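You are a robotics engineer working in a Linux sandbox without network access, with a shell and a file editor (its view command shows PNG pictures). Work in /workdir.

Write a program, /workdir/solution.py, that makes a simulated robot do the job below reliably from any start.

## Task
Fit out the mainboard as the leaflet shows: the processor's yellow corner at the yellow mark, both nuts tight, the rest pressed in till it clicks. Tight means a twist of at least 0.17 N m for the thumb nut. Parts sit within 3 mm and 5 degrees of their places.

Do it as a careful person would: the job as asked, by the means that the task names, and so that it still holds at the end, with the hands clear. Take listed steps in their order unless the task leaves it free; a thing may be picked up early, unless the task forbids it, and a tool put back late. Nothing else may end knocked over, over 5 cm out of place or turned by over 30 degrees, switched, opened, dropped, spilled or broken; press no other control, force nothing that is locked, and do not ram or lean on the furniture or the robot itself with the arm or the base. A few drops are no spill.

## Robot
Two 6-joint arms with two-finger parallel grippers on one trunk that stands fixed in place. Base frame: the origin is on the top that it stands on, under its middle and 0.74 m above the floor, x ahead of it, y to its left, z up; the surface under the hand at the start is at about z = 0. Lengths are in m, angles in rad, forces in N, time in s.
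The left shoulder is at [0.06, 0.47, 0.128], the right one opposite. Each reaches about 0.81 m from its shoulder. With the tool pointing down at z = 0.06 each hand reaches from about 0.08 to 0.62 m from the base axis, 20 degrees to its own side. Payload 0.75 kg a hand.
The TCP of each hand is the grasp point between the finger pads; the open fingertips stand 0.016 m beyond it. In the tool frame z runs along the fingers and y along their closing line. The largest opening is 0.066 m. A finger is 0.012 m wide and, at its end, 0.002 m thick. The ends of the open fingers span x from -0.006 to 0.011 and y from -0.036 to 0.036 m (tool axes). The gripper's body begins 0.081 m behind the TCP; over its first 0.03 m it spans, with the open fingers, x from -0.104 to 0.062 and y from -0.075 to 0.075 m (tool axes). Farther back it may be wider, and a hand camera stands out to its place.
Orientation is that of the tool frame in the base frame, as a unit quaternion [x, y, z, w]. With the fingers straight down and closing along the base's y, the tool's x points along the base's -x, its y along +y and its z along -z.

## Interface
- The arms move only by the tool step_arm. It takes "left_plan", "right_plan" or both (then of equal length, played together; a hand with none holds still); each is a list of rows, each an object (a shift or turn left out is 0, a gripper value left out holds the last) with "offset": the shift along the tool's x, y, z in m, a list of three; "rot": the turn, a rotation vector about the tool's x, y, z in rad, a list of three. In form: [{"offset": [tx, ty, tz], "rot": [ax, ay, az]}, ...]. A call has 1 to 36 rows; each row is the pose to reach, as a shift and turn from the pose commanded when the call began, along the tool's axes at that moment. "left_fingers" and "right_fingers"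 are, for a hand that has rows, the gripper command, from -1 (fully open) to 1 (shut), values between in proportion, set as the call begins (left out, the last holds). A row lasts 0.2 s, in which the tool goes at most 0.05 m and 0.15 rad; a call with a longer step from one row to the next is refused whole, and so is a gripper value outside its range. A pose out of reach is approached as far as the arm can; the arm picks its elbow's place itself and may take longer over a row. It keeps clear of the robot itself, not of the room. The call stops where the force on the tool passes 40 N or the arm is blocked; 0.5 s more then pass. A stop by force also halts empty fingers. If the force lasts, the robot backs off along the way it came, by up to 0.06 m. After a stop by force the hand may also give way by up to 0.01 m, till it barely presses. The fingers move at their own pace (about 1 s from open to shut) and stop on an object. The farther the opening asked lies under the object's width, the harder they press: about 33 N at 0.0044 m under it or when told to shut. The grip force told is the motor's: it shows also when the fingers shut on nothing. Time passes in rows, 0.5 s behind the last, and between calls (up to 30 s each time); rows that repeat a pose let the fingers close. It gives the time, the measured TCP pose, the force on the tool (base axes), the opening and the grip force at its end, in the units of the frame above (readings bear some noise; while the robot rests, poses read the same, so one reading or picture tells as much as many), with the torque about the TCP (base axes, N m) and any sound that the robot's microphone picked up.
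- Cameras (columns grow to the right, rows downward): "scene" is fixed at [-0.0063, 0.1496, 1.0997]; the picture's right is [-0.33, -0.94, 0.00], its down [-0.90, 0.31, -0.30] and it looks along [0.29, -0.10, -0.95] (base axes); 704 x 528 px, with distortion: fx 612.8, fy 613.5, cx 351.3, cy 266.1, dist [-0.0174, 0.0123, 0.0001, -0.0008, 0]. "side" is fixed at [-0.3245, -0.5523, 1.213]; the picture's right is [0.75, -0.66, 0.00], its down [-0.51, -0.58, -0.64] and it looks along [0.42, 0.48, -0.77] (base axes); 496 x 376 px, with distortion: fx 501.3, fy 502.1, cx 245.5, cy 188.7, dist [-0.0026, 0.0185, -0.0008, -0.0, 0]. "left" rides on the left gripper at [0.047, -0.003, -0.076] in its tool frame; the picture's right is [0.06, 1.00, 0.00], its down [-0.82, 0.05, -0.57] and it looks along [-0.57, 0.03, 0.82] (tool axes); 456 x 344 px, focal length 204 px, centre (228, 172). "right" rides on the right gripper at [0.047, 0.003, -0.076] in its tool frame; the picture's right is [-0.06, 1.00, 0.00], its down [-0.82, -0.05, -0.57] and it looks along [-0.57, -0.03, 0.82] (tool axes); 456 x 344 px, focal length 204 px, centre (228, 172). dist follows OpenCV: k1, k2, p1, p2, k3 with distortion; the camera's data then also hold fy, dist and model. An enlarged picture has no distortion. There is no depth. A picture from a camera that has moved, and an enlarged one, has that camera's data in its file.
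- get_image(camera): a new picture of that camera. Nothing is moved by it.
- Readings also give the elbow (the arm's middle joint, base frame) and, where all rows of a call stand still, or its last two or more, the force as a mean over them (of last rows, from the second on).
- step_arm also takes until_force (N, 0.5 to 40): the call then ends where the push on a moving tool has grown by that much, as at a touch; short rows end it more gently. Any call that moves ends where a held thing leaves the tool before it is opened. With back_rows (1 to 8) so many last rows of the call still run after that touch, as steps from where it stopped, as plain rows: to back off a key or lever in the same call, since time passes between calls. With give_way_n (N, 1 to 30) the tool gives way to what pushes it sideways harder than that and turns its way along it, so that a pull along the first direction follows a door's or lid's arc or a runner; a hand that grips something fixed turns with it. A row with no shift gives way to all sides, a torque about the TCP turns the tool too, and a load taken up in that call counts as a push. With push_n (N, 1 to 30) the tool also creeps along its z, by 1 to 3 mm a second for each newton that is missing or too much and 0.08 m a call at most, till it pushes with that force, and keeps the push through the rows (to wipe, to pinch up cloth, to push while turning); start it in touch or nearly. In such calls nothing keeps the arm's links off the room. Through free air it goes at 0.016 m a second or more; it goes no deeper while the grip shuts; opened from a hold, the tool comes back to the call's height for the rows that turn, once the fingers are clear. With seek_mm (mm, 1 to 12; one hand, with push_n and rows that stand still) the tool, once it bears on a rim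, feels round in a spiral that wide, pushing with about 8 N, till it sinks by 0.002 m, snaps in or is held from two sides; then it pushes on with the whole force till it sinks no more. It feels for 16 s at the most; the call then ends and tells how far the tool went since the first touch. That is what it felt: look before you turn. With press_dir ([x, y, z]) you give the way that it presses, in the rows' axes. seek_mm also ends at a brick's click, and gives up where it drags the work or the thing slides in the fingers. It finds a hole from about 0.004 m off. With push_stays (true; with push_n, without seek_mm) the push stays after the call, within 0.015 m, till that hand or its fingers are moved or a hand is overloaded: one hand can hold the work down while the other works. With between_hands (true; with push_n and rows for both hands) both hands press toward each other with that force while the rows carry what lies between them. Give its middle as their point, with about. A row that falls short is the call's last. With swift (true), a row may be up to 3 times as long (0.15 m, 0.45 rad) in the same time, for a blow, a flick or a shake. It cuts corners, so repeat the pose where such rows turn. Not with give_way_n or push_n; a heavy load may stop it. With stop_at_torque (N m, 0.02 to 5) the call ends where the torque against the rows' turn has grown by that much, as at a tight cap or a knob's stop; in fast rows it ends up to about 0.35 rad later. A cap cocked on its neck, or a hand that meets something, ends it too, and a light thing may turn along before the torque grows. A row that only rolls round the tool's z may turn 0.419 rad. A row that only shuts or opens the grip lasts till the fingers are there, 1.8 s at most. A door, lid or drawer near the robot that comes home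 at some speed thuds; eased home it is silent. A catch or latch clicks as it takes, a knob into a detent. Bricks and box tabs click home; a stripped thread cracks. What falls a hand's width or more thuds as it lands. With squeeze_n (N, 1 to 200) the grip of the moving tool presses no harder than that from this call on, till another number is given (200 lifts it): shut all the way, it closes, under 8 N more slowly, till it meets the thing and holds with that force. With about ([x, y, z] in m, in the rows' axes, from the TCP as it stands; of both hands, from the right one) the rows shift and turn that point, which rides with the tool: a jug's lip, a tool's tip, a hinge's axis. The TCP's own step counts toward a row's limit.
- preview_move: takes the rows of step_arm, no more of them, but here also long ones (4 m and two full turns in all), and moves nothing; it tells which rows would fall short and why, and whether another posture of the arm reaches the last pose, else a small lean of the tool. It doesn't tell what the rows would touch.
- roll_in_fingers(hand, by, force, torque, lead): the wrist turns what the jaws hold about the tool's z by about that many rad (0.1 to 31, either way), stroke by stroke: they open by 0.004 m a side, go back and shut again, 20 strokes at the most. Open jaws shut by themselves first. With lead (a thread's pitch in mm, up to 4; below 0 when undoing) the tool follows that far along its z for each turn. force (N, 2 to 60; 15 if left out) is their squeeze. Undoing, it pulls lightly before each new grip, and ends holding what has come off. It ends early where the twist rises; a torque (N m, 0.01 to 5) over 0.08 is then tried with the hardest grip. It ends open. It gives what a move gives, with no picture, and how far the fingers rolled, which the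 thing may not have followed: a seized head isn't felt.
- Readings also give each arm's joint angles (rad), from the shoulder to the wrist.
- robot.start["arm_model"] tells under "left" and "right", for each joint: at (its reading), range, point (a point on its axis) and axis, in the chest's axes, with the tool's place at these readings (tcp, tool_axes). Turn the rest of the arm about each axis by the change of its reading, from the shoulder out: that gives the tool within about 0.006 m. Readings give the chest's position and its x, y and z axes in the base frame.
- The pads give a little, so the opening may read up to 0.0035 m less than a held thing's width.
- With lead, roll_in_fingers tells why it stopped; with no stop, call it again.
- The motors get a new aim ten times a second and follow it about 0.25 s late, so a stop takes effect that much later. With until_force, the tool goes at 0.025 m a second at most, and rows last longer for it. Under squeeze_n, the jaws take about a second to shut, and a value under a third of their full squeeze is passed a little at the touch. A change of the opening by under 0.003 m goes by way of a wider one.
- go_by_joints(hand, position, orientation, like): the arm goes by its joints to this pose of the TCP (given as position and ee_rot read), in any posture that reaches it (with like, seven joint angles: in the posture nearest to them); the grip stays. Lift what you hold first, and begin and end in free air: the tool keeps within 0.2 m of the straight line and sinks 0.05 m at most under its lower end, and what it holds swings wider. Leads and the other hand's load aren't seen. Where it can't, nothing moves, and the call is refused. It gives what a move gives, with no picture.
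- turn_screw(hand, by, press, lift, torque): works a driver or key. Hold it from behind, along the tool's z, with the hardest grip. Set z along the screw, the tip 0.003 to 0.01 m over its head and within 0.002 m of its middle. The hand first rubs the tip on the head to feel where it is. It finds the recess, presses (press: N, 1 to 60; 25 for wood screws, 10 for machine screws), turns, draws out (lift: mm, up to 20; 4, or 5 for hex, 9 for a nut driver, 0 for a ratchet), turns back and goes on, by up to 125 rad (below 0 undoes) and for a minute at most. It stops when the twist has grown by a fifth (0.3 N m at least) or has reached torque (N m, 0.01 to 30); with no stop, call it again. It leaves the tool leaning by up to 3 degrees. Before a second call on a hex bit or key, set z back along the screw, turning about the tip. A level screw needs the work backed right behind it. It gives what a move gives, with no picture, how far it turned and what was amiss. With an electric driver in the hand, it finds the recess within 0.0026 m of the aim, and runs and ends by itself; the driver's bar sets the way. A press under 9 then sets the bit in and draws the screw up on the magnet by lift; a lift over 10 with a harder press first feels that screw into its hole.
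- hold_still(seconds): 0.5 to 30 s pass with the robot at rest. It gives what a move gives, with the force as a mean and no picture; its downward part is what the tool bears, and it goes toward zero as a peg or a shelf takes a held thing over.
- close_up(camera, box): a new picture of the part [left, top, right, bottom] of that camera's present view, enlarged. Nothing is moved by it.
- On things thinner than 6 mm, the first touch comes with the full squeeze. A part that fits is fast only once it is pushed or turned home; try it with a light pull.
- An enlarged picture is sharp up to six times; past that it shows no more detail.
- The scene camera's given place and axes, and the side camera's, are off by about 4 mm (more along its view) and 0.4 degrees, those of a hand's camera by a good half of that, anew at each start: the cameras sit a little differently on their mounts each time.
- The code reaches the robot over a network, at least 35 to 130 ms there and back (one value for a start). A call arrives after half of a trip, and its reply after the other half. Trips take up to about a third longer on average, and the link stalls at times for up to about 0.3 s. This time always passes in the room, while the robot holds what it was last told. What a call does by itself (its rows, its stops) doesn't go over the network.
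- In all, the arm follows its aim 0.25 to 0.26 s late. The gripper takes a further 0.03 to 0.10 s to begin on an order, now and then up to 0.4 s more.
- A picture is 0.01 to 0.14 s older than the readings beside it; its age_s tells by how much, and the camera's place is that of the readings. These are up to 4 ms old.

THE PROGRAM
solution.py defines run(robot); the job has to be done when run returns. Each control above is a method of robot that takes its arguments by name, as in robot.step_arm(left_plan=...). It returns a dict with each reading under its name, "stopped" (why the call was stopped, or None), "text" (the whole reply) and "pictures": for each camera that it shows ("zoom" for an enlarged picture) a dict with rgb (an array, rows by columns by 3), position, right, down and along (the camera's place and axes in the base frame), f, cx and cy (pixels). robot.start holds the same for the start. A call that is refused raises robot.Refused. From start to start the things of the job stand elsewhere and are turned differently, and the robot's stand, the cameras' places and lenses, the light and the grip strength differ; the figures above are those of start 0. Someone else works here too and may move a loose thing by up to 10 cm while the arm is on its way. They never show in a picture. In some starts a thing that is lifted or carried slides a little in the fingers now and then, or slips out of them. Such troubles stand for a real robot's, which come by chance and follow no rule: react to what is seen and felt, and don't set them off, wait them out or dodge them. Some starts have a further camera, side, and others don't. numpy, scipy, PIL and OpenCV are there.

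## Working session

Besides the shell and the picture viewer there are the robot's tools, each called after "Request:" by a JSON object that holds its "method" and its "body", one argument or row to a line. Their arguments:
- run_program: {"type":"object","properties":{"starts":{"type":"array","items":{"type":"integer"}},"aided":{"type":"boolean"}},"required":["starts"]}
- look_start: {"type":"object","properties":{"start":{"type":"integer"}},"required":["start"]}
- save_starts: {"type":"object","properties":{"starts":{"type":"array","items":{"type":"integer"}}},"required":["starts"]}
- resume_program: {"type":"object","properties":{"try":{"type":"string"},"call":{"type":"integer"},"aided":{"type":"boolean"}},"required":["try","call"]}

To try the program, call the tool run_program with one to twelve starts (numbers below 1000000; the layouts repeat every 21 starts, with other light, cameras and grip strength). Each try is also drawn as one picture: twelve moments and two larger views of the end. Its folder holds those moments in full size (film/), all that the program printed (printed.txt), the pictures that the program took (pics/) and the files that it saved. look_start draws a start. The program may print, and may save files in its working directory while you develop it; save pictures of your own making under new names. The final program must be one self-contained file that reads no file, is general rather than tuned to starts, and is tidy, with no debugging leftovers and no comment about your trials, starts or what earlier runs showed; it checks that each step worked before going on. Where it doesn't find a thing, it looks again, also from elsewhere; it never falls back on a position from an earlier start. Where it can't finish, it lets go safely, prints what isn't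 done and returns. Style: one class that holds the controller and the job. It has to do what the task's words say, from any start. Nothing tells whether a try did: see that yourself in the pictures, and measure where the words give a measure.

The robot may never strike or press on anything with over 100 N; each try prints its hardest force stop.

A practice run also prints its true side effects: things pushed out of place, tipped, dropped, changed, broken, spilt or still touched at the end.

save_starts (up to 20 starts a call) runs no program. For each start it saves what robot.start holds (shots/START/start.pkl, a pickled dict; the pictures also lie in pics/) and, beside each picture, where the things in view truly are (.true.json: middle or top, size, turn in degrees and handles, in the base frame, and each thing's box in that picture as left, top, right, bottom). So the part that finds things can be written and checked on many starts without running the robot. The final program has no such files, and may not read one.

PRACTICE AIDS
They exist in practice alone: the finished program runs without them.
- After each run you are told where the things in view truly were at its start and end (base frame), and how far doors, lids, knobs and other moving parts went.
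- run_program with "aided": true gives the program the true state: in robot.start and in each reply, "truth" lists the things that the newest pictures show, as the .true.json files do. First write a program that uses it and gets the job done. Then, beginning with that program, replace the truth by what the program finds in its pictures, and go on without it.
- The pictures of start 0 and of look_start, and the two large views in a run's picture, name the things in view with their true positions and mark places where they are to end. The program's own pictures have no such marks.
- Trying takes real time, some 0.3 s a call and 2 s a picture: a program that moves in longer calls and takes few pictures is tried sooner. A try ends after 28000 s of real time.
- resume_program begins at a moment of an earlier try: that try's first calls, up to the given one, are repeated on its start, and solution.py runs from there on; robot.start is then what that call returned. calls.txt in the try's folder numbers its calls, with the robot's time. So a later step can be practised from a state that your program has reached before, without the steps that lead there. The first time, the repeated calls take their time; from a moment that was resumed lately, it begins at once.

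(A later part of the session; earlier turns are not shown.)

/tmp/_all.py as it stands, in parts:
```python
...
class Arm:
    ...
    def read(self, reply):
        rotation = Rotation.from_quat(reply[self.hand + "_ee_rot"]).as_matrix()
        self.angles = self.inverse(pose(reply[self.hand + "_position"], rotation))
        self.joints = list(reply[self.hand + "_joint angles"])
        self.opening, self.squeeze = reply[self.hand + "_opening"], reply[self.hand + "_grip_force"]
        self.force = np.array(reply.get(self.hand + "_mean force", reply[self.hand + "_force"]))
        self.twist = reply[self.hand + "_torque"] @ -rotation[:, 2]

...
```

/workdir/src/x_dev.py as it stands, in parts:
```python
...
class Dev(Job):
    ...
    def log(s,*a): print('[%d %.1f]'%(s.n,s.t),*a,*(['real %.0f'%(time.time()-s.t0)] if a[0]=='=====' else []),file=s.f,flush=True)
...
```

```bash
cd /workdir && awk '/^\[624 /,/^\[845 /' runs/041_start47/log.txt | grep "fit " | cut -c1-80 | paste - - | head -30; C=2 W=760 python3 tools/nv.py 041_start47 115 116 151 152
```

```text
[631 1077.6] fit 113 held sound card score 0.68 count 204	[631 1077.6] fit 114 board score 0.67 count 527
[635 1081.3] fit 115 held sound card score 0.58 count 202	[635 1081.3] fit 116 board score 0.65 count 640
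[646 1097.4] fit 117 held sound card score 0.65 count 193	[646 1097.4] fit 118 board score 0.65 count 629
[652 1102.9] fit 119 held sound card score 0.60 count 193	[652 1102.9] fit 120 board score 0.62 count 638
[664 1120.1] fit 121 held sound card score 0.67 count 208	[664 1120.1] fit 122 board score 0.70 count 546
[670 1125.5] fit 123 held sound card score 0.56 count 195	[670 1125.5] fit 124 board score 0.60 count 606
[687 1149.0] fit 125 held sound card score 0.58 count 202	[687 1149.0] fit 126 board score 0.62 count 588
[692 1153.3] fit 127 held sound card score 0.59 count 191	[692 1153.3] fit 128 board score 0.63 count 544
[706 1172.6] fit 129 held sound card score 0.65 count 197	[706 1172.6] fit 130 board score 0.64 count 619
[711 1177.0] fit 131 held sound card score 0.63 count 191	[711 1177.0] fit 132 board score 0.63 count 561
[728 1199.7] fit 133 held sound card score 0.61 count 199	[728 1199.7] fit 134 board score 0.61 count 660
[734 1205.7] fit 135 held sound card score 0.61 count 190	[734 1205.7] fit 136 board score 0.67 count 610
[747 1224.1] fit 137 held sound card score 0.61 count 192	[747 1224.1] fit 138 board score 0.63 count 611
[751 1227.3] fit 139 held sound card score 0.60 count 196	[751 1227.3] fit 140 board score 0.63 count 528
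[773 1264.7] fit 141 above sound card score 0.09 count 0	[784 1306.8] fit 142 above sound card score 0.41 count 0
[786 1317.3] fit 143 aside sound card score 0.48 count 0	[790 1335.3] fit 144 sound card score 0.66 count 321
[792 1337.2] fit 145 sound card score 0.66 count 314	[802 1354.0] fit 146 held sound card score 0.68 count 283
[804 1360.9] fit 147 sound card score 0.72 count 140	[806 1362.6] fit 148 sound card score 0.69 count 156
[821 1390.2] fit 149 held sound card score 0.71 count 174	[821 1390.2] fit 150 board score 0.53 count 558
[825 1393.9] fit 151 held sound card score 0.70 count 180	[825 1393.9] fit 152 board score 0.58 count 719
[845 1422.7] fit 153 board score 0.64 count 1025	
```

View /tmp/a.png

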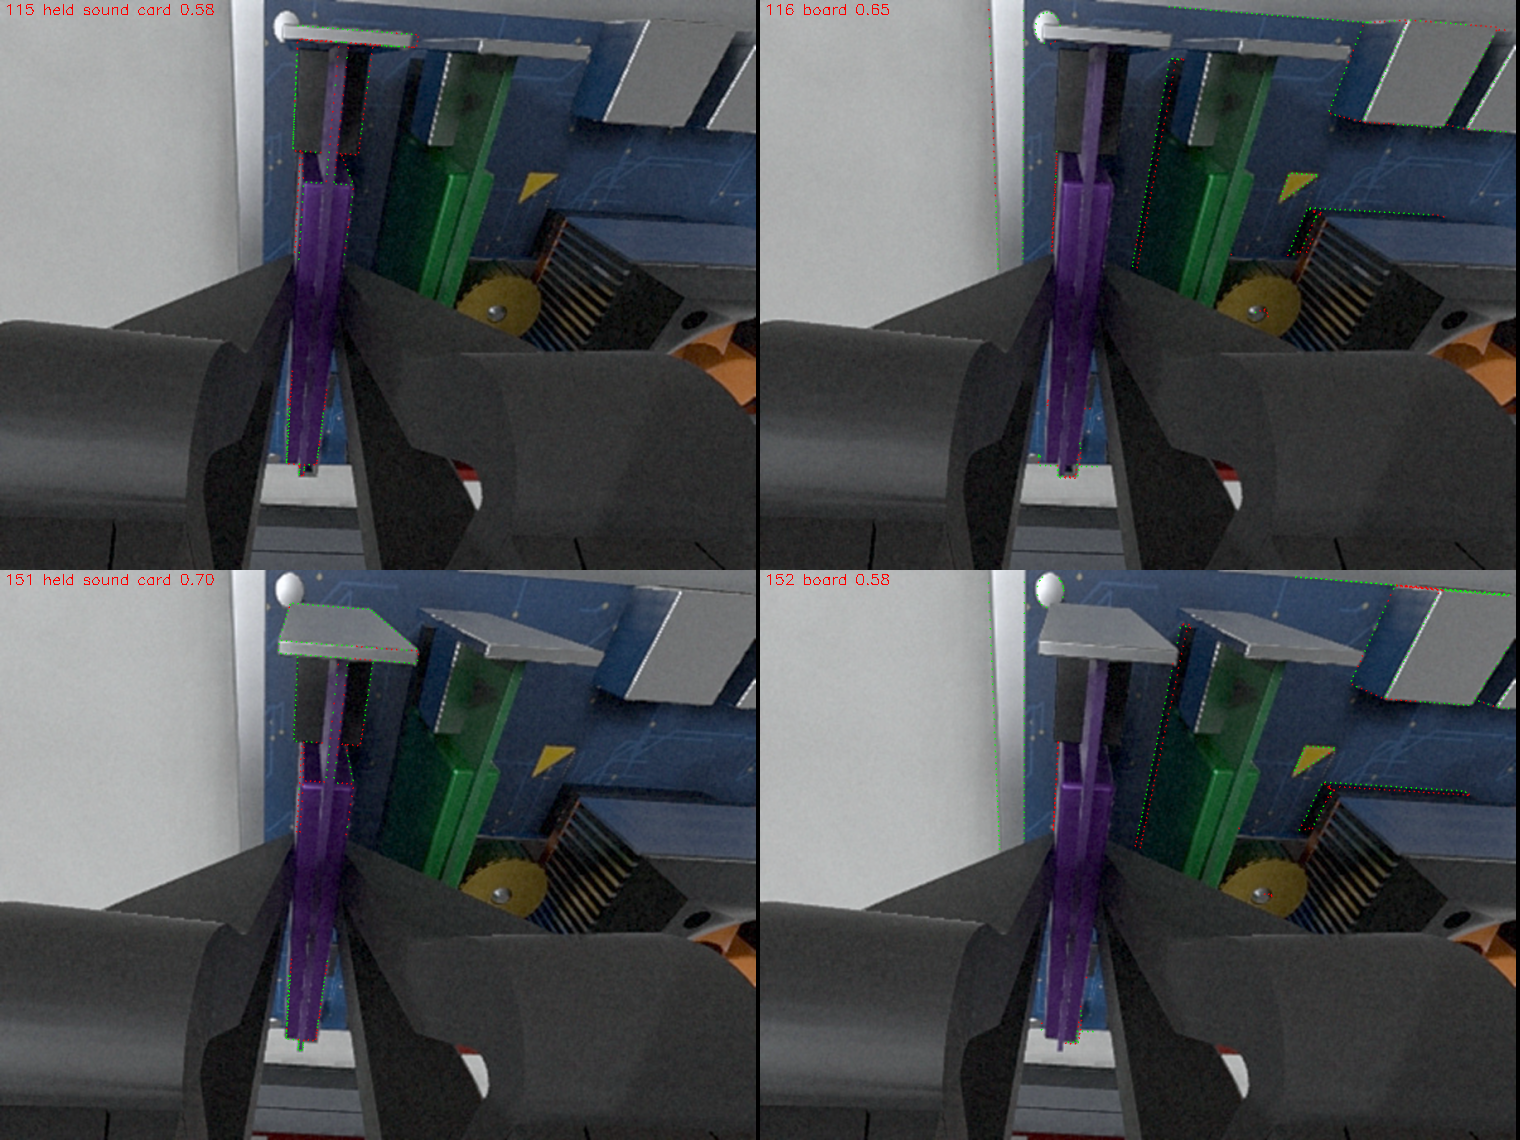

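```bash
cd /workdir && cat > /tmp/cards.py <<'E'
import re,glob,sys
def nums(s): return [float(x) for x in re.findall(r'-?\d+\.?\d*(?:e-?\d+)?',s)]
for f in sorted(glob.glob('runs/03[3-9]_*/log.txt')+glob.glob('runs/04[1-9]_*/log.txt')):
    cur=None; out=[]
    L=open(f).read().splitlines()
    for i,l in enumerate(L):
        if '=====' in l:
            if cur and out: print(f.split('/')[1],cur,'|',' '.join(out))
            cur=l.split('===== ')[1].split(' real')[0] if any(k in l for k in sys.argv[1:]) else None; out=[]; first=False
        elif cur:
            if 'TAKE left' in l: z=nums(l.split(' z ')[1])[:3]; out.append('z%.1f'%z[0]); first=True
            elif 'firm' in l and first: first=False; v=nums(l.split('wild')[1])[1:]; out.append('d(%.1f %.1f %.1f; %.1f %.1f)'%tuple(v[:5]))
            elif 'bear' in l and (i+1==len(L) or 'bear' not in L[i+1] and 'reply' not in L[i+1]):
                v=nums(l.split('bear')[1]); out.append('[%.1f %.1f %.1f]'%tuple(v[1:4]))
            elif 'RETRY' in l: out.append('R')
            elif 'SEATED' in l and not any(o.startswith('S') for o in out) and out: v=nums(l.split('SEATED')[1]); out.append('S(%.1f %.1f %.1f)'%tuple(v[1:4]))
    if cur and out: print(f.split('/')[1],cur,'|',' '.join(out))
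E
python3 /tmp/cards.py card | cut -c1-260 | head -70
```

```text
034_start1 sound card | [0.1 0.1 3.4] S(-0.0 0.6 3.8)
034_start3 sound card | [0.9 -0.5 0.1] S(-0.5 -0.2 1.7)
034_start5 network card | [0.2 0.8 1.5] S(0.3 0.7 2.1)
034_start5 sound card | [0.8 -0.6 2.5] S(0.5 -1.0 2.2)
034_start7 sound card | [-0.4 -0.0 5.7] R [1.0 -0.4 2.8] S(0.4 -0.7 2.2)
034_start7 network card | [1.4 0.7 4.0] R [0.3 0.8 6.6] R [1.1 0.9 4.9] R [0.4 1.0 4.2] R [0.3 0.7 5.1] R [0.5 0.8 6.0] R [-0.9 0.7 4.2] R
035_start1 sound card | [0.1 0.2 4.2] S(-0.4 0.6 3.8)
035_start12 sound card | [0.7 0.1 4.7] R [0.2 0.4 3.0] S(0.1 -0.3 3.0)
035_start12 network card | [-0.1 -0.0 5.3] S(0.5 -0.2 2.6)
037_start0 network card 0 | [0.8 0.5 1.5] S(0.4 0.6 2.5)
037_start2 sound card 0 | R R R R R R R
037_start2 sound card 1 | [1.2 -0.4 1.9] S(0.6 0.1 1.8)
037_start2 network card 2 | [-0.3 0.3 3.6] S(0.8 0.4 4.0)
037_start27 network card 0 | [-0.3 0.0 3.8] S(-0.2 -0.2 3.3)
037_start27 sound card 0 | [-0.8 0.3 3.9] S(-1.1 -0.2 2.8)
037_start4 sound card 0 | [0.2 -0.6 8.4] R [0.8 -1.0 8.8] R [0.1 -0.8 0.8] S(0.5 0.1 0.0)
037_start4 network card 0 | [0.0 -0.0 2.0] S(0.2 0.8 2.5)
038_start0 network card 0 | z-0.1 d(1.3 -0.2 3.9; -0.5 1.1) [0.3 0.5 -0.2] S(0.3 0.5 0.5)
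038_start0 sound card 0 | z-0.1 d(0.3 -0.4 -0.6; 0.0 0.3) [0.8 0.1 1.3] S(0.5 -0.3 1.8)
038_start10 network card 0 | z0.1 d(-1.4 0.4 1.3; 0.1 -2.7) [0.3 0.6 2.9] S(-0.1 0.2 3.5)
038_start10 sound card 0 | z0.0 d(1.4 0.3 -1.4; 0.6 0.7) [1.1 -0.5 2.3] S(1.2 -0.6 1.8)
038_start8 sound card 0 | z0.0 d(3.2 -1.0 1.9; 0.6 3.1) [-0.2 0.7 3.2] S(-1.4 0.6 2.3)
038_start8 network card 0 | z0.0 d(1.2 -0.2 -1.4; -0.1 1.1) [0.6 0.6 5.5] R [0.1 -0.0 6.1] R [-0.3 -0.2 3.3] S(0.8 0.7 4.3)
038_start9 sound card 0 | z0.0
038_start9 sound card 1 | z0.5
038_start9 sound card 2 | z0.0 d(-2.1 0.1 1.2; -0.0 -2.4) [0.4 -0.0 -0.5] S(0.1 -0.1 0.1)
038_start9 network card 0 | z0.0
038_start9 network card 4 | z-0.4
038_start9 network card 0 | z-0.6
038_start9 network card 1 | z-0.6
038_start9 network card 2 | z-0.6
038_start9 network card 3 | z-0.4
038_start9 network card 4 | z-0.7 S(0.4 -0.3 -0.2)
038_start9 network card 1 | z-0.7
039_start15 sound card 0 | z0.0 d(4.7 0.4 3.4; 0.2 4.8) [0.4 -0.1 0.2] S(0.1 0.1 -0.1)
039_start15 network card 0 | z0.0 d(-0.1 -0.0 0.8; -0.2 -0.0) z0.0 d(0.4 -0.1 0.1; -0.5 0.1) [-0.1 -0.1 -1.0] S(-0.0 0.2 -0.7)
039_start16 network card 0 | z0.1 d(-3.9 -0.6 3.9; -0.1 -3.6) [-1.2 -0.9 0.6] S(-0.6 0.1 -0.3)
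039_start16 sound card 0 | z0.0 d(0.5 -0.5 -0.7; 0.1 -0.1) [2.5 0.6 5.8] R [0.5 0.9 4.1] R [0.1 0.8 2.5] S(-1.1 0.2 2.3)
039_start19 sound card 0 | z0.0 d(-1.3 0.0 -0.1; -0.2 -0.8) [1.1 -0.4 0.8] S(0.3 -0.1 1.6)
039_start19 network card 0 | z0.0 d(-1.1 -0.1 5.3; 0.1 -1.0) [1.4 -0.2 0.5] S(0.3 0.6 1.5)
039_start7 network card 0 | z0.0 d(0.1 -0.5 -0.5; 0.1 -0.2) [2.1 0.1 5.2] S(-0.1 1.0 4.0)
039_start7 sound card 0 | z0.0 d(0.6 0.7 0.2; -0.3 0.0) z0.0 d(3.3 1.4 -3.3; -1.0 3.2) [-0.0 0.6 7.2] R [0.5 1.1 6.3] R [0.2 -0.4 8.2] R [-0.2 -0.3 2.7] S(0.9 -0.0 1.0)
041_start43 network card 0 | z0.0 d(0.0 -1.1 -0.1; 0.2 -0.1) [1.9 -0.3 2.7] S(0.3 -0.0 2.8)
041_start43 sound card 0 | z0.1 d(-2.1 -0.8 0.9; 0.1 -3.0) [-0.3 -0.1 3.4] S(-1.4 -0.1 3.2)
041_start45 sound card 0 | z0.0 d(-1.4 0.7 3.6; -0.2 -2.7) R R [1.3 0.7 6.4] R [1.7 -0.3 0.9] S(0.4 0.3 0.2)
041_start45 network card 0 | z0.0 d(-0.1 -0.4 0.0; -0.1 0.0) z0.0 d(1.2 0.6 -2.7; -0.4 1.3) [-0.3 0.5 3.0] S(0.2 0.7 3.5)
041_start47 network card 0 | z0.0 d(0.1 -0.8 -0.3; -0.2 0.3) [-0.0 0.8 3.4] S(-0.2 0.5 4.6)
041_start47 sound card 0 | z0.0 d(1.9 -0.7 -2.0; 1.0 1.2) [-0.1 -0.2 6.1] R [0.7 -0.6 5.6] R [-0.2 -0.5 6.4] R [-0.8 -0.4 6.1] R [-0.5 -0.7 5.4] R [2.2 -0.4 5.5] R [-0.7 -0.4 5.9] R
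041_start47 sound card 1 | z0.1 d(-0.2 -0.3 0.8; 0.2 0.1) [-0.4 -0.4 1.9] S(0.2 -0.6 2.2)
041_start53 sound card 0 | z-0.1 d(1.2 -0.2 4.8; 0.2 -0.4) [0.4 0.0 2.8] S(-0.3 -0.1 1.5)
041_start53 network card 0 | z0.0 d(-0.1 0.6 -0.6; -0.1 -0.7) [1.0 0.1 0.7] S(0.4 -0.3 1.4)
```

```bash
cd /workdir && awk '/^\[733 /,/^\[765 /' runs/041_start45/log.txt | cut -c1-190 | head -50; echo; awk '/^\[684 /,/^\[722 /' runs/041_start53/log.txt | cut -c1-190 | head -40
```

```text
[733 1184.0] fit 139 board score 0.67 count 1328
[733 1184.0] fit 140 seated network card score 0.43 count 308
[733 1184.0] SEATED network card 0.43 [ 0.39 -0.56  0.5   0.6  -0.02 -0.06]
[733 1184.0] ===== heat sink 0 real 1871
[735 1188.6] fit 141 inspect heat sink score 0.74 count 352
[735 1188.6]   merits [0.7  0.62 0.2  0.15] [-1.17  0.58  0.   -0.01 -0.    0.43]
[735 1188.6] TAKE left heat sink tip [ 0.  -7.  11.5] z [ 0.    0.67 -0.74] cost 3.6 open 44 clear 8.0 low 8.2
[737 1194.7] fit 142 heat sink score 0.18 count 1146
[737 1194.7] TROUBLE it is not where it was seen
[739 1198.4] ===== heat sink 1 real 1890
[746 1203.0] spot 39 0.45 0.37 [333.65 182.11] -89.97636130003549
[746 1203.0] spot 6 0.71 0.75 [385.2  -23.78] -87.86789910843062
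[746 1203.0] suspects 0.48 [138. 313.   8.] 0.34 [137. 312.   9.]
[748 1219.7] fit 143 inspect heat sink score 0.64 count 401
[748 1219.7]   merits [0.59 0.52 0.16 0.07] [-0.97  0.51  0.01 -0.01 -0.    0.49]
[748 1219.7] TAKE left heat sink tip [ 0.  -7.  11.5] z [ 0.    0.67 -0.74] cost 3.7 open 44 clear 8.0 low 8.2
[750 1225.6] fit 144 heat sink score 0.19 count 1196
[750 1225.6] TROUBLE it is not where it was seen
[752 1229.4] ===== heat sink 2 real 1944
[759 1234.2] spot 39 0.45 0.37 [333.65 182.11] -89.96985094195763
[759 1234.2] spot 6 0.71 0.75 [385.2  -23.74] -87.85544628344978
[759 1234.2] suspects 0.48 [137. 312.   8.] 0.31 [137. 312.   9.]
[761 1251.1] fit 145 inspect heat sink score 0.64 count 471
[761 1251.1]   merits [0.61 0.53 0.28 0.2 ] [-0.5   0.66  0.    0.02  0.01  0.3 ]
[761 1251.1] TAKE left heat sink tip [ 9.   0.  11.5] z [ 0.  0. -1.] cost 0.9 open 44 clear 8.0 low 11.4
[763 1258.5] fit 146 heat sink score 0.69 count 855
[765 1260.9] fit 147 heat sink score 0.75 count 870

[684 1064.0] fit 120 board score 0.61 count 920
[684 1064.0] fit 121 seated network card score 0.32 count 300
[684 1064.0] SEATED network card 0.32 [ 0.01  0.33 -0.03  0.01  0.45 -0.17]
[684 1064.0] ===== heat sink 0 real 1683
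[686 1068.5] fit 122 inspect heat sink score 0.76 count 436
[686 1068.5]   merits [0.73 0.66 0.27 0.19] [-0.19 -0.95  0.02 -0.01 -0.    0.47]
[686 1068.5] TAKE left heat sink tip [ 9.   0.  11.5] z [ 0.  0. -1.] cost 1.0 open 44 clear 8.0 low 11.4
[688 1077.2] fit 123 heat sink score 0.67 count 856
[690 1079.0] fit 124 heat sink score 0.74 count 870
[691 1080.5] at grasp [0.73 0.01 0.52 0.15 0.2  0.07] [0.6 0.1 1.9]
[692 1082.5] gripped 0.0269 27.8 width 0.027899999999999998
[697 1093.2] fit 125 held heat sink score 0.28 count 675
[697 1093.2]   firm 0.29 loose 0.28 wild 0.29 [-0.05 -1.85  0.03  0.29 -0.16 -0.56]
[697 1093.2] fit 126 board score 0.68 count 444
[703 1098.1] fit 127 held heat sink score 0.23 count 699
[703 1098.1]   firm 0.23 loose 0.23 wild 0.23 [ 0.03 -0.06 -0.07 -0.06 -0.   -0.03]
[703 1098.1] TROUBLE it is not seen between the fingers
[710 1116.4] ===== heat sink 1 real 1753
[712 1119.8] fit 128 above heat sink score 0.65 count 0
[712 1119.8]    above 0.65 0.65 0.65 0.65 0.44 0.40 0.30 0.30 0.26 mid [149.01  99.87   8.78] tilt 1
[714 1128.8] fit 129 aside heat sink score 0.69 count 0
[714 1128.8]    aside 0.69 mid [148.73  99.88   7.93] tilt 0
[714 1128.8] TAKE left heat sink tip [-9.   0.  11.5] z [ 0.  0. -1.] cost 0.8 open 44 clear 8.0 low 10.7
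[716 1138.4] fit 130 heat sink score 0.74 count 869
[718 1140.3] fit 131 heat sink score 0.76 count 867
[719 1141.8] at grasp [-0.2   0.48 -0.6   0.16 -0.01 -0.11] [-0.2 -1.   1.1]
[720 1143.7] gripped 0.0269 28.0 width 0.027899999999999998
[724 1150.3] fit 132 held heat sink score 0.64 count 746
[724 1150.3]   firm 0.64 loose 0.64 wild 0.64 [-0.04  0.42 -0.13  0.09  0.01 -0.26]
[724 1150.3] fit 133 board score 0.59 count 626
[730 1156.1] fit 134 held heat sink score 0.62 count 796
[730 1156.1]   firm 0.62 loose 0.62 wild 0.62 [ 0.03 -0.01  0.01 -0.01  0.06  0.05]
[730 1156.1] fit 135 board score 0.61 count 574
[732 1159.6] touch [-0.35  0.07  1.37 -0.    0.07 -0.02] [0.  0.1 2.2]
[733 1161.8]   reply step_arm None | heard: snap
[733 1161.8]   bear 5 [-0.25  0.05  0.26 -0.    0.07 -0.02] [-1.3  1.4  7.8]
[740 1168.6] fit 136 board score 0.56 count 736
[740 1168.6] fit 137 seated heat sink score 0.60 count 902
[740 1168.6] SEATED heat sink 0.60 [ 0.22 -0.02  0.57 -0.1  -0.15  0.01]
[740 1168.6] ===== boot stick 0 real 1844
```

```bash
cd /workdir && cat src/i_nuts.py; for r in 43 45 47 53; do echo == $r; awk '/===== first nut/,/===== beeper/' runs/041_start$r/log.txt | grep -v "fit \|firm \|merits\|TAKE\|at grasp\|gripped" | cut -c1-140 | awk 'NR<=400' | grep -i "twist\|tight\|SEATED\|=====\|lower\|RETRY" | tail -42 | head -42; done | head -120
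```

```text
    # ------------------------------------------------------------ the nuts

    def roll(self, arm, angle, step=0.4, **options):
        """Turns the hand about its own axis by the last joint alone."""
        turns = np.linspace(0, angle, 2 + int(abs(angle) / step))[1:]
        return self.play(arm, arm.aim + np.outer(np.r_[0, turns], np.eye(6)[5]), **options)

    def wound_back(self, arm, seat, height):
        """The tool's pose with the fingertips at this height over a stud, and the wrist turned all the way back."""
        return arm.tool(np.r_[arm.solve(pose(np.r_[seat[:2, 3], height + TIP[2]], turn(X * np.pi)))[:5], -2.75])

    def spin(self, arm, seat, top, angle):
        """One stroke that runs the nut down with both fingertips on its top. Returns the height of that top."""
        above = self.wound_back(arm, seat, top + 4 * MM)
        self.line(arm, pose(above[:3, 3], arm.tool()[:3, :3]), 0.3)
        self.roll(arm, -2.75 - arm.angles[5], opening=13 * MM)
        self.settle(arm, above, 1.2 * MM)
        self.line(arm, shifted(above, -UP * 6 * MM), 0.15, rest=0, wrench=np.r_[-3 * UP, 0, 0, 0])
        stopped, tip = self.roll(arm, angle), apply(arm.tool(), TIP)
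        self.log('  spun', '%.1f' % angle, (tip - seat[:3, 3]) / MM, arm.force)
        if stopped or norm(tip[:2] - seat[:2, 3]) > 0.02:
            raise Trouble("it does not turn under the fingers")
        return tip[2]

    def spin_down(self, arm, seat):
        """Runs a nut that was just set on its stud to the end of its thread. Returns the height of its top."""
        tops = [self.spin(arm, seat, seat[2, 3] + NUT.high[2] + 5 * MM, 5.5)]
        while len(tops) < 12 and not (len(tops) > 5 and tops[-1] > tops[-3] - 0.3 * MM):
            left = (tops[-1] - tops[0] + THREAD) / PITCH * 2 * np.pi
            if left < 2:
                break
            tops.append(self.spin(arm, seat, tops[-1], min(left, 5.5)))
        return tops[-1]

    def tighten(self, arm, part, seat, top):
        """Turns the nut by short strokes beside the cooler, till the fingers slip round it. Returns whether they did.

        The nut has flats, so the opening changes as they slip; at this squeeze that takes well over the twist asked for.
        """
        place = seat[:3, 3] + (seat[:3, 3] - self.cooler.pose[:3, 3]) / 50
        holds = [pose(np.r_[place[:2], top - 5 * MM], self.board.pose[:3, :3] @ turn(UP * yaw) @ turn(X * np.pi)) @ pose(-TIP)
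                 for yaw in (np.pi / 2, -np.pi / 2)]
        hold = min(holds, key=lambda T: self.strain(arm, T)) @ pose(rotation=turn(-UP * 0.3))
        self.line(arm, shifted(arm.tool(), UP * 8 * MM), 0.3)
        self.roll(arm, arm.solve(hold)[5] - arm.angles[5], opening=29 * MM)
        self.settle(arm, shifted(hold, UP * 11 * MM))
        self.line(arm, hold, 0.2)
        slips, pried = 0, False
        for _ in range(16):
            self.settle(arm, hold, 1.2 * MM, 2)
            self.grip(arm, 0, squeeze_n=27)
            openings = [arm.opening]
            for _ in range(3):
                self.roll(arm, 0.2, 0.21)
                openings.append(arm.opening)
            slips = slips + 1 if np.ptp(openings) > 0.5 * MM else 0
            pried = slips and (pried or max(openings - np.minimum.accumulate(openings)) > 0.3 * MM)
            self.log('  stroke', np.array(openings) / MM, '%.2f %.0f' % (arm.twist, arm.squeeze))
            self.grip(arm, 29 * MM, squeeze_n=200)
            if min(openings) < 19 * MM:
                slips = 0
                break
            if slips >= 4 - pried:
                break
            self.roll(arm, arm.solve(hold)[5] - arm.angles[5])
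        self.line(arm, shifted(arm.tool(), UP * 12 * MM), 0.3)
        return slips >= 4 - pried

    def screw_tight(self, arm, part, seat, height):
        """Screws down a nut that was seen this high over its seat."""
        top = seat[2, 3] + NUT.high[2] + max(height, 0)
        self.travel(arm, self.wound_back(arm, seat, top + 0.035), 13 * MM)
        if height > 2 * MM:
            top = self.spin_down(arm, seat)
        else:
            self.line(arm, self.wound_back(arm, seat, top + 3 * MM), 0.3)
        for _ in range(3):
            if self.tighten(arm, part, seat, top) and top < seat[2, 3] + NUT.high[2] + 2.5 * MM:
                self.line(arm, shifted(arm.tool(), UP * 0.035), 0.6)
                part.fast = True
                return
            top = self.spin(arm, seat, top, 5.5)
        raise Trouble("it does not get tight")
== 43
[123 210.9] ===== first nut 0 real 326
[148 246.2]   lower [-0.   -0.22  3.52 -0.43 -0.13 -0.25] [-4.   2.9 12.2]
[155 253.2] SEATED first nut 0.73 [ 0.15 -0.19  3.56  0.37  0.92  2.51]
[265 426.6] ===== second nut 0 real 650
[291 465.0]   lower [-0.45  0.51  3.22 -0.21 -0.09  0.13] [-1.   2.4 17.1]
[298 472.0] SEATED second nut 0.53 [ 0.    0.12  4.18  1.13  0.55 -0.97]
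[381 608.3] ===== beeper 0 real 951
== 45
[121 234.3] ===== first nut 0 real 359
[150 270.8]   lower [ 0.31 -0.71  4.4  -0.37 -0.02  0.05] [-1.   1.7 12.7]
[157 277.9] SEATED first nut 0.73 [ 0.11 -0.19  3.26  1.25  0.6  -1.42]
[254 434.3] ===== second nut 0 real 659
[277 467.3]   lower [ 0.12 -0.19  4.75 -0.5  -0.12 -0.18] [-4.9  4.2 18.7]
[284 474.3] SEATED second nut 0.53 [-0.07  0.08  4.3   1.09  0.67  0.29]
[371 621.2] ===== beeper 0 real 958
== 47
[109 202.1] ===== first nut 0 real 312
[143 248.7]   lower [ 0.76  0.04  3.52 -0.09 -0.31  0.2 ] [-0.1  0.5 12.6]
[150 256.2] SEATED first nut 0.67 [0.1  0.45 3.56 0.15 1.07 3.68]
[260 439.9] ===== second nut 0 real 665
[287 476.7]   lower [ 0.74  0.09  3.3  -0.18 -0.16 -0.06] [-3.8  1.8 13.5]
[294 483.9] SEATED second nut 0.55 [-0.07  0.12  4.3   0.33  0.39 -0.01]
[371 624.0] ===== beeper 0 real 959
== 53
[138 222.3] ===== first nut 0 real 353
[166 260.9]   lower [ 0.66 -0.17  3.95 -0.18  0.03 -0.06] [-1.9  2.6 16.9]
[173 268.6] SEATED first nut 0.53 [-0.38 -0.    4.66  0.55  1.09 -1.52]
[252 394.4] ===== second nut 0 real 610
[276 426.2]   lower [ 0.18 -0.05  5.13 -0.15 -0.12 -0.06] [-3.1  3.7 10.4]
[283 433.2] SEATED second nut 0.72 [-0.08  0.3   4.13  0.33  0.7  -0.21]
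[396 606.9] ===== beeper 0 real 968
```

```bash
cd /workdir && C=3 W=520 python3 tools/nv.py 041_start45 142 144 146 041_start53 125 127 132; grep -n "SINK\s*=" -A5 src/b_models.py; for r in 43 45 47 53; do echo == $r; awk '/===== first nut/,/===== beeper/' runs/041_start$r/log.txt | grep "stroke\|=====" | sed 's/^\[[0-9 .]*\] *//; s/stroke //' | tr '\n' ' ' | cut -c1-1100; echo; done
```

```text
48:SINK = Shape([block(0, 0, 27.9, 27.9, 0.2, 2.2, "black"), block(0, 0, 27.9, 27.9, 2.2, 4.7, "groove/gold"),
49-              block(0, 0, 20.4, 20.4, 0.15, 0.2, "gold")]
50-             + [block((k - 3.5) * 3.79, 0, 1.47, 27.9, 4.7, 16.9, "gold/groove") for k in range(8)]
51-             + [block(14 * a, 0, 0.05, 27.9, 4.7, 16.88, "gold") for a in SIDES])
52-MEMORY = Shape([block(0, 0, 132.8, 6.8, 6.3, 36, "red"), slab(-61.2, -47.2, -3.5, 3.5, 10, 36.1, "white"),
53-                block(0, 0, 128, 1.3, 0, 6.3, "gold")]
== 43
===== first nut 0 real 326 [23. 23. 23. 23.] 0.07 27 [22.7 22.7 22.7 22.5] 0.10 27 [21.3 21.3 21.3 21.3] 0.10 27 [22.5 22.5 22.5 22.5] 0.18 27 [23.  23.  22.2 21.3] 0.22 27 [22.5 22.5 23.  22.2] 0.07 27 [21.5 21.7 22.7 23. ] 0.14 27 ===== second nut 0 real 650 [22.7 21.5 21.3 21.3] 0.24 27 [22.5 22.5 22.  21. ] 0.25 27 [21.5 22.  22.7 21.5] 0.22 27 ===== beeper 0 real 951 

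== 45
===== first nut 0 real 359 [22.2 22.2 22.2 22.2] 0.10 25 [21.5 21.5 21.5 21.5] 0.06 24 [22.6 22.6 22.6 22.6] 0.20 26 [23.  22.6 21.8 21.5] 0.28 22 [22.6 23.  22.6 21.5] 0.16 21 [22.2 22.6 22.6 21.8] 0.01 24 ===== second nut 0 real 659 [21.5 21.5 21.5 21.8] 0.42 27 [22.6 23.  21.8 21.8] 0.36 22 [23.  23.  21.8 21.5] 0.41 26 [22.6 23.  22.2 21.5] 0.37 22 ===== beeper 0 real 958 

== 47
===== first nut 0 real 312 [22.9 22.6 22.6 22.6] 0.10 25 [21.4 21.4 21.4 21.4] 0.10 24 [22.3 22.3 22.3 22.3] 0.10 24 [22.9 22.9 22.9 22.6] 0.08 24 [21.4 21.4 21.4 22.3] 0.43 28 [22.9 22.3 21.4 22.3] 0.47 28 [22.9 22.6 21.7 22.3] 0.41 28 ===== second nut 0 real 665 [22.9 22.6 21.4 21.4] 0.30 25 [22.6 22.9 21.7 21.4] 0.26 20 [22.  22.9 21.7 21.1] 0.31 22 ===== beeper 0 real 959 

== 53
===== first nut 0 real 353 [21.3 21.3 21.3 21.3] 0.10 28 [22. 22. 22. 22.] 0.24 28 [22.7 22.7 22.  21.3] 0.30 28 [22.7 22.7 22.7 21.3] 0.06 28 [22.  22.7 23.1 22.4] 0.13 28 ===== second nut 0 real 610 [22.7 22.7 22.7 22.7] 0.07 27 [22.  22.  21.3 21.3] 0.09 28 [22. 22. 22. 22.] 0.07 28 [22.7 22.7 22.7 22.7] 0.08 28 [22.7 22.7 22.7 22.4] 0.13 28 [21.3 21.3 21.3 21.7] 0.48 28 [22.7 22.7 22.  21.3] 0.78 28 [22.7 23.1 22.4 21.3] 0.59 28 [22.4 23.1 22.4 21.3] 0.23 28 ===== beeper 0 real 968 
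```

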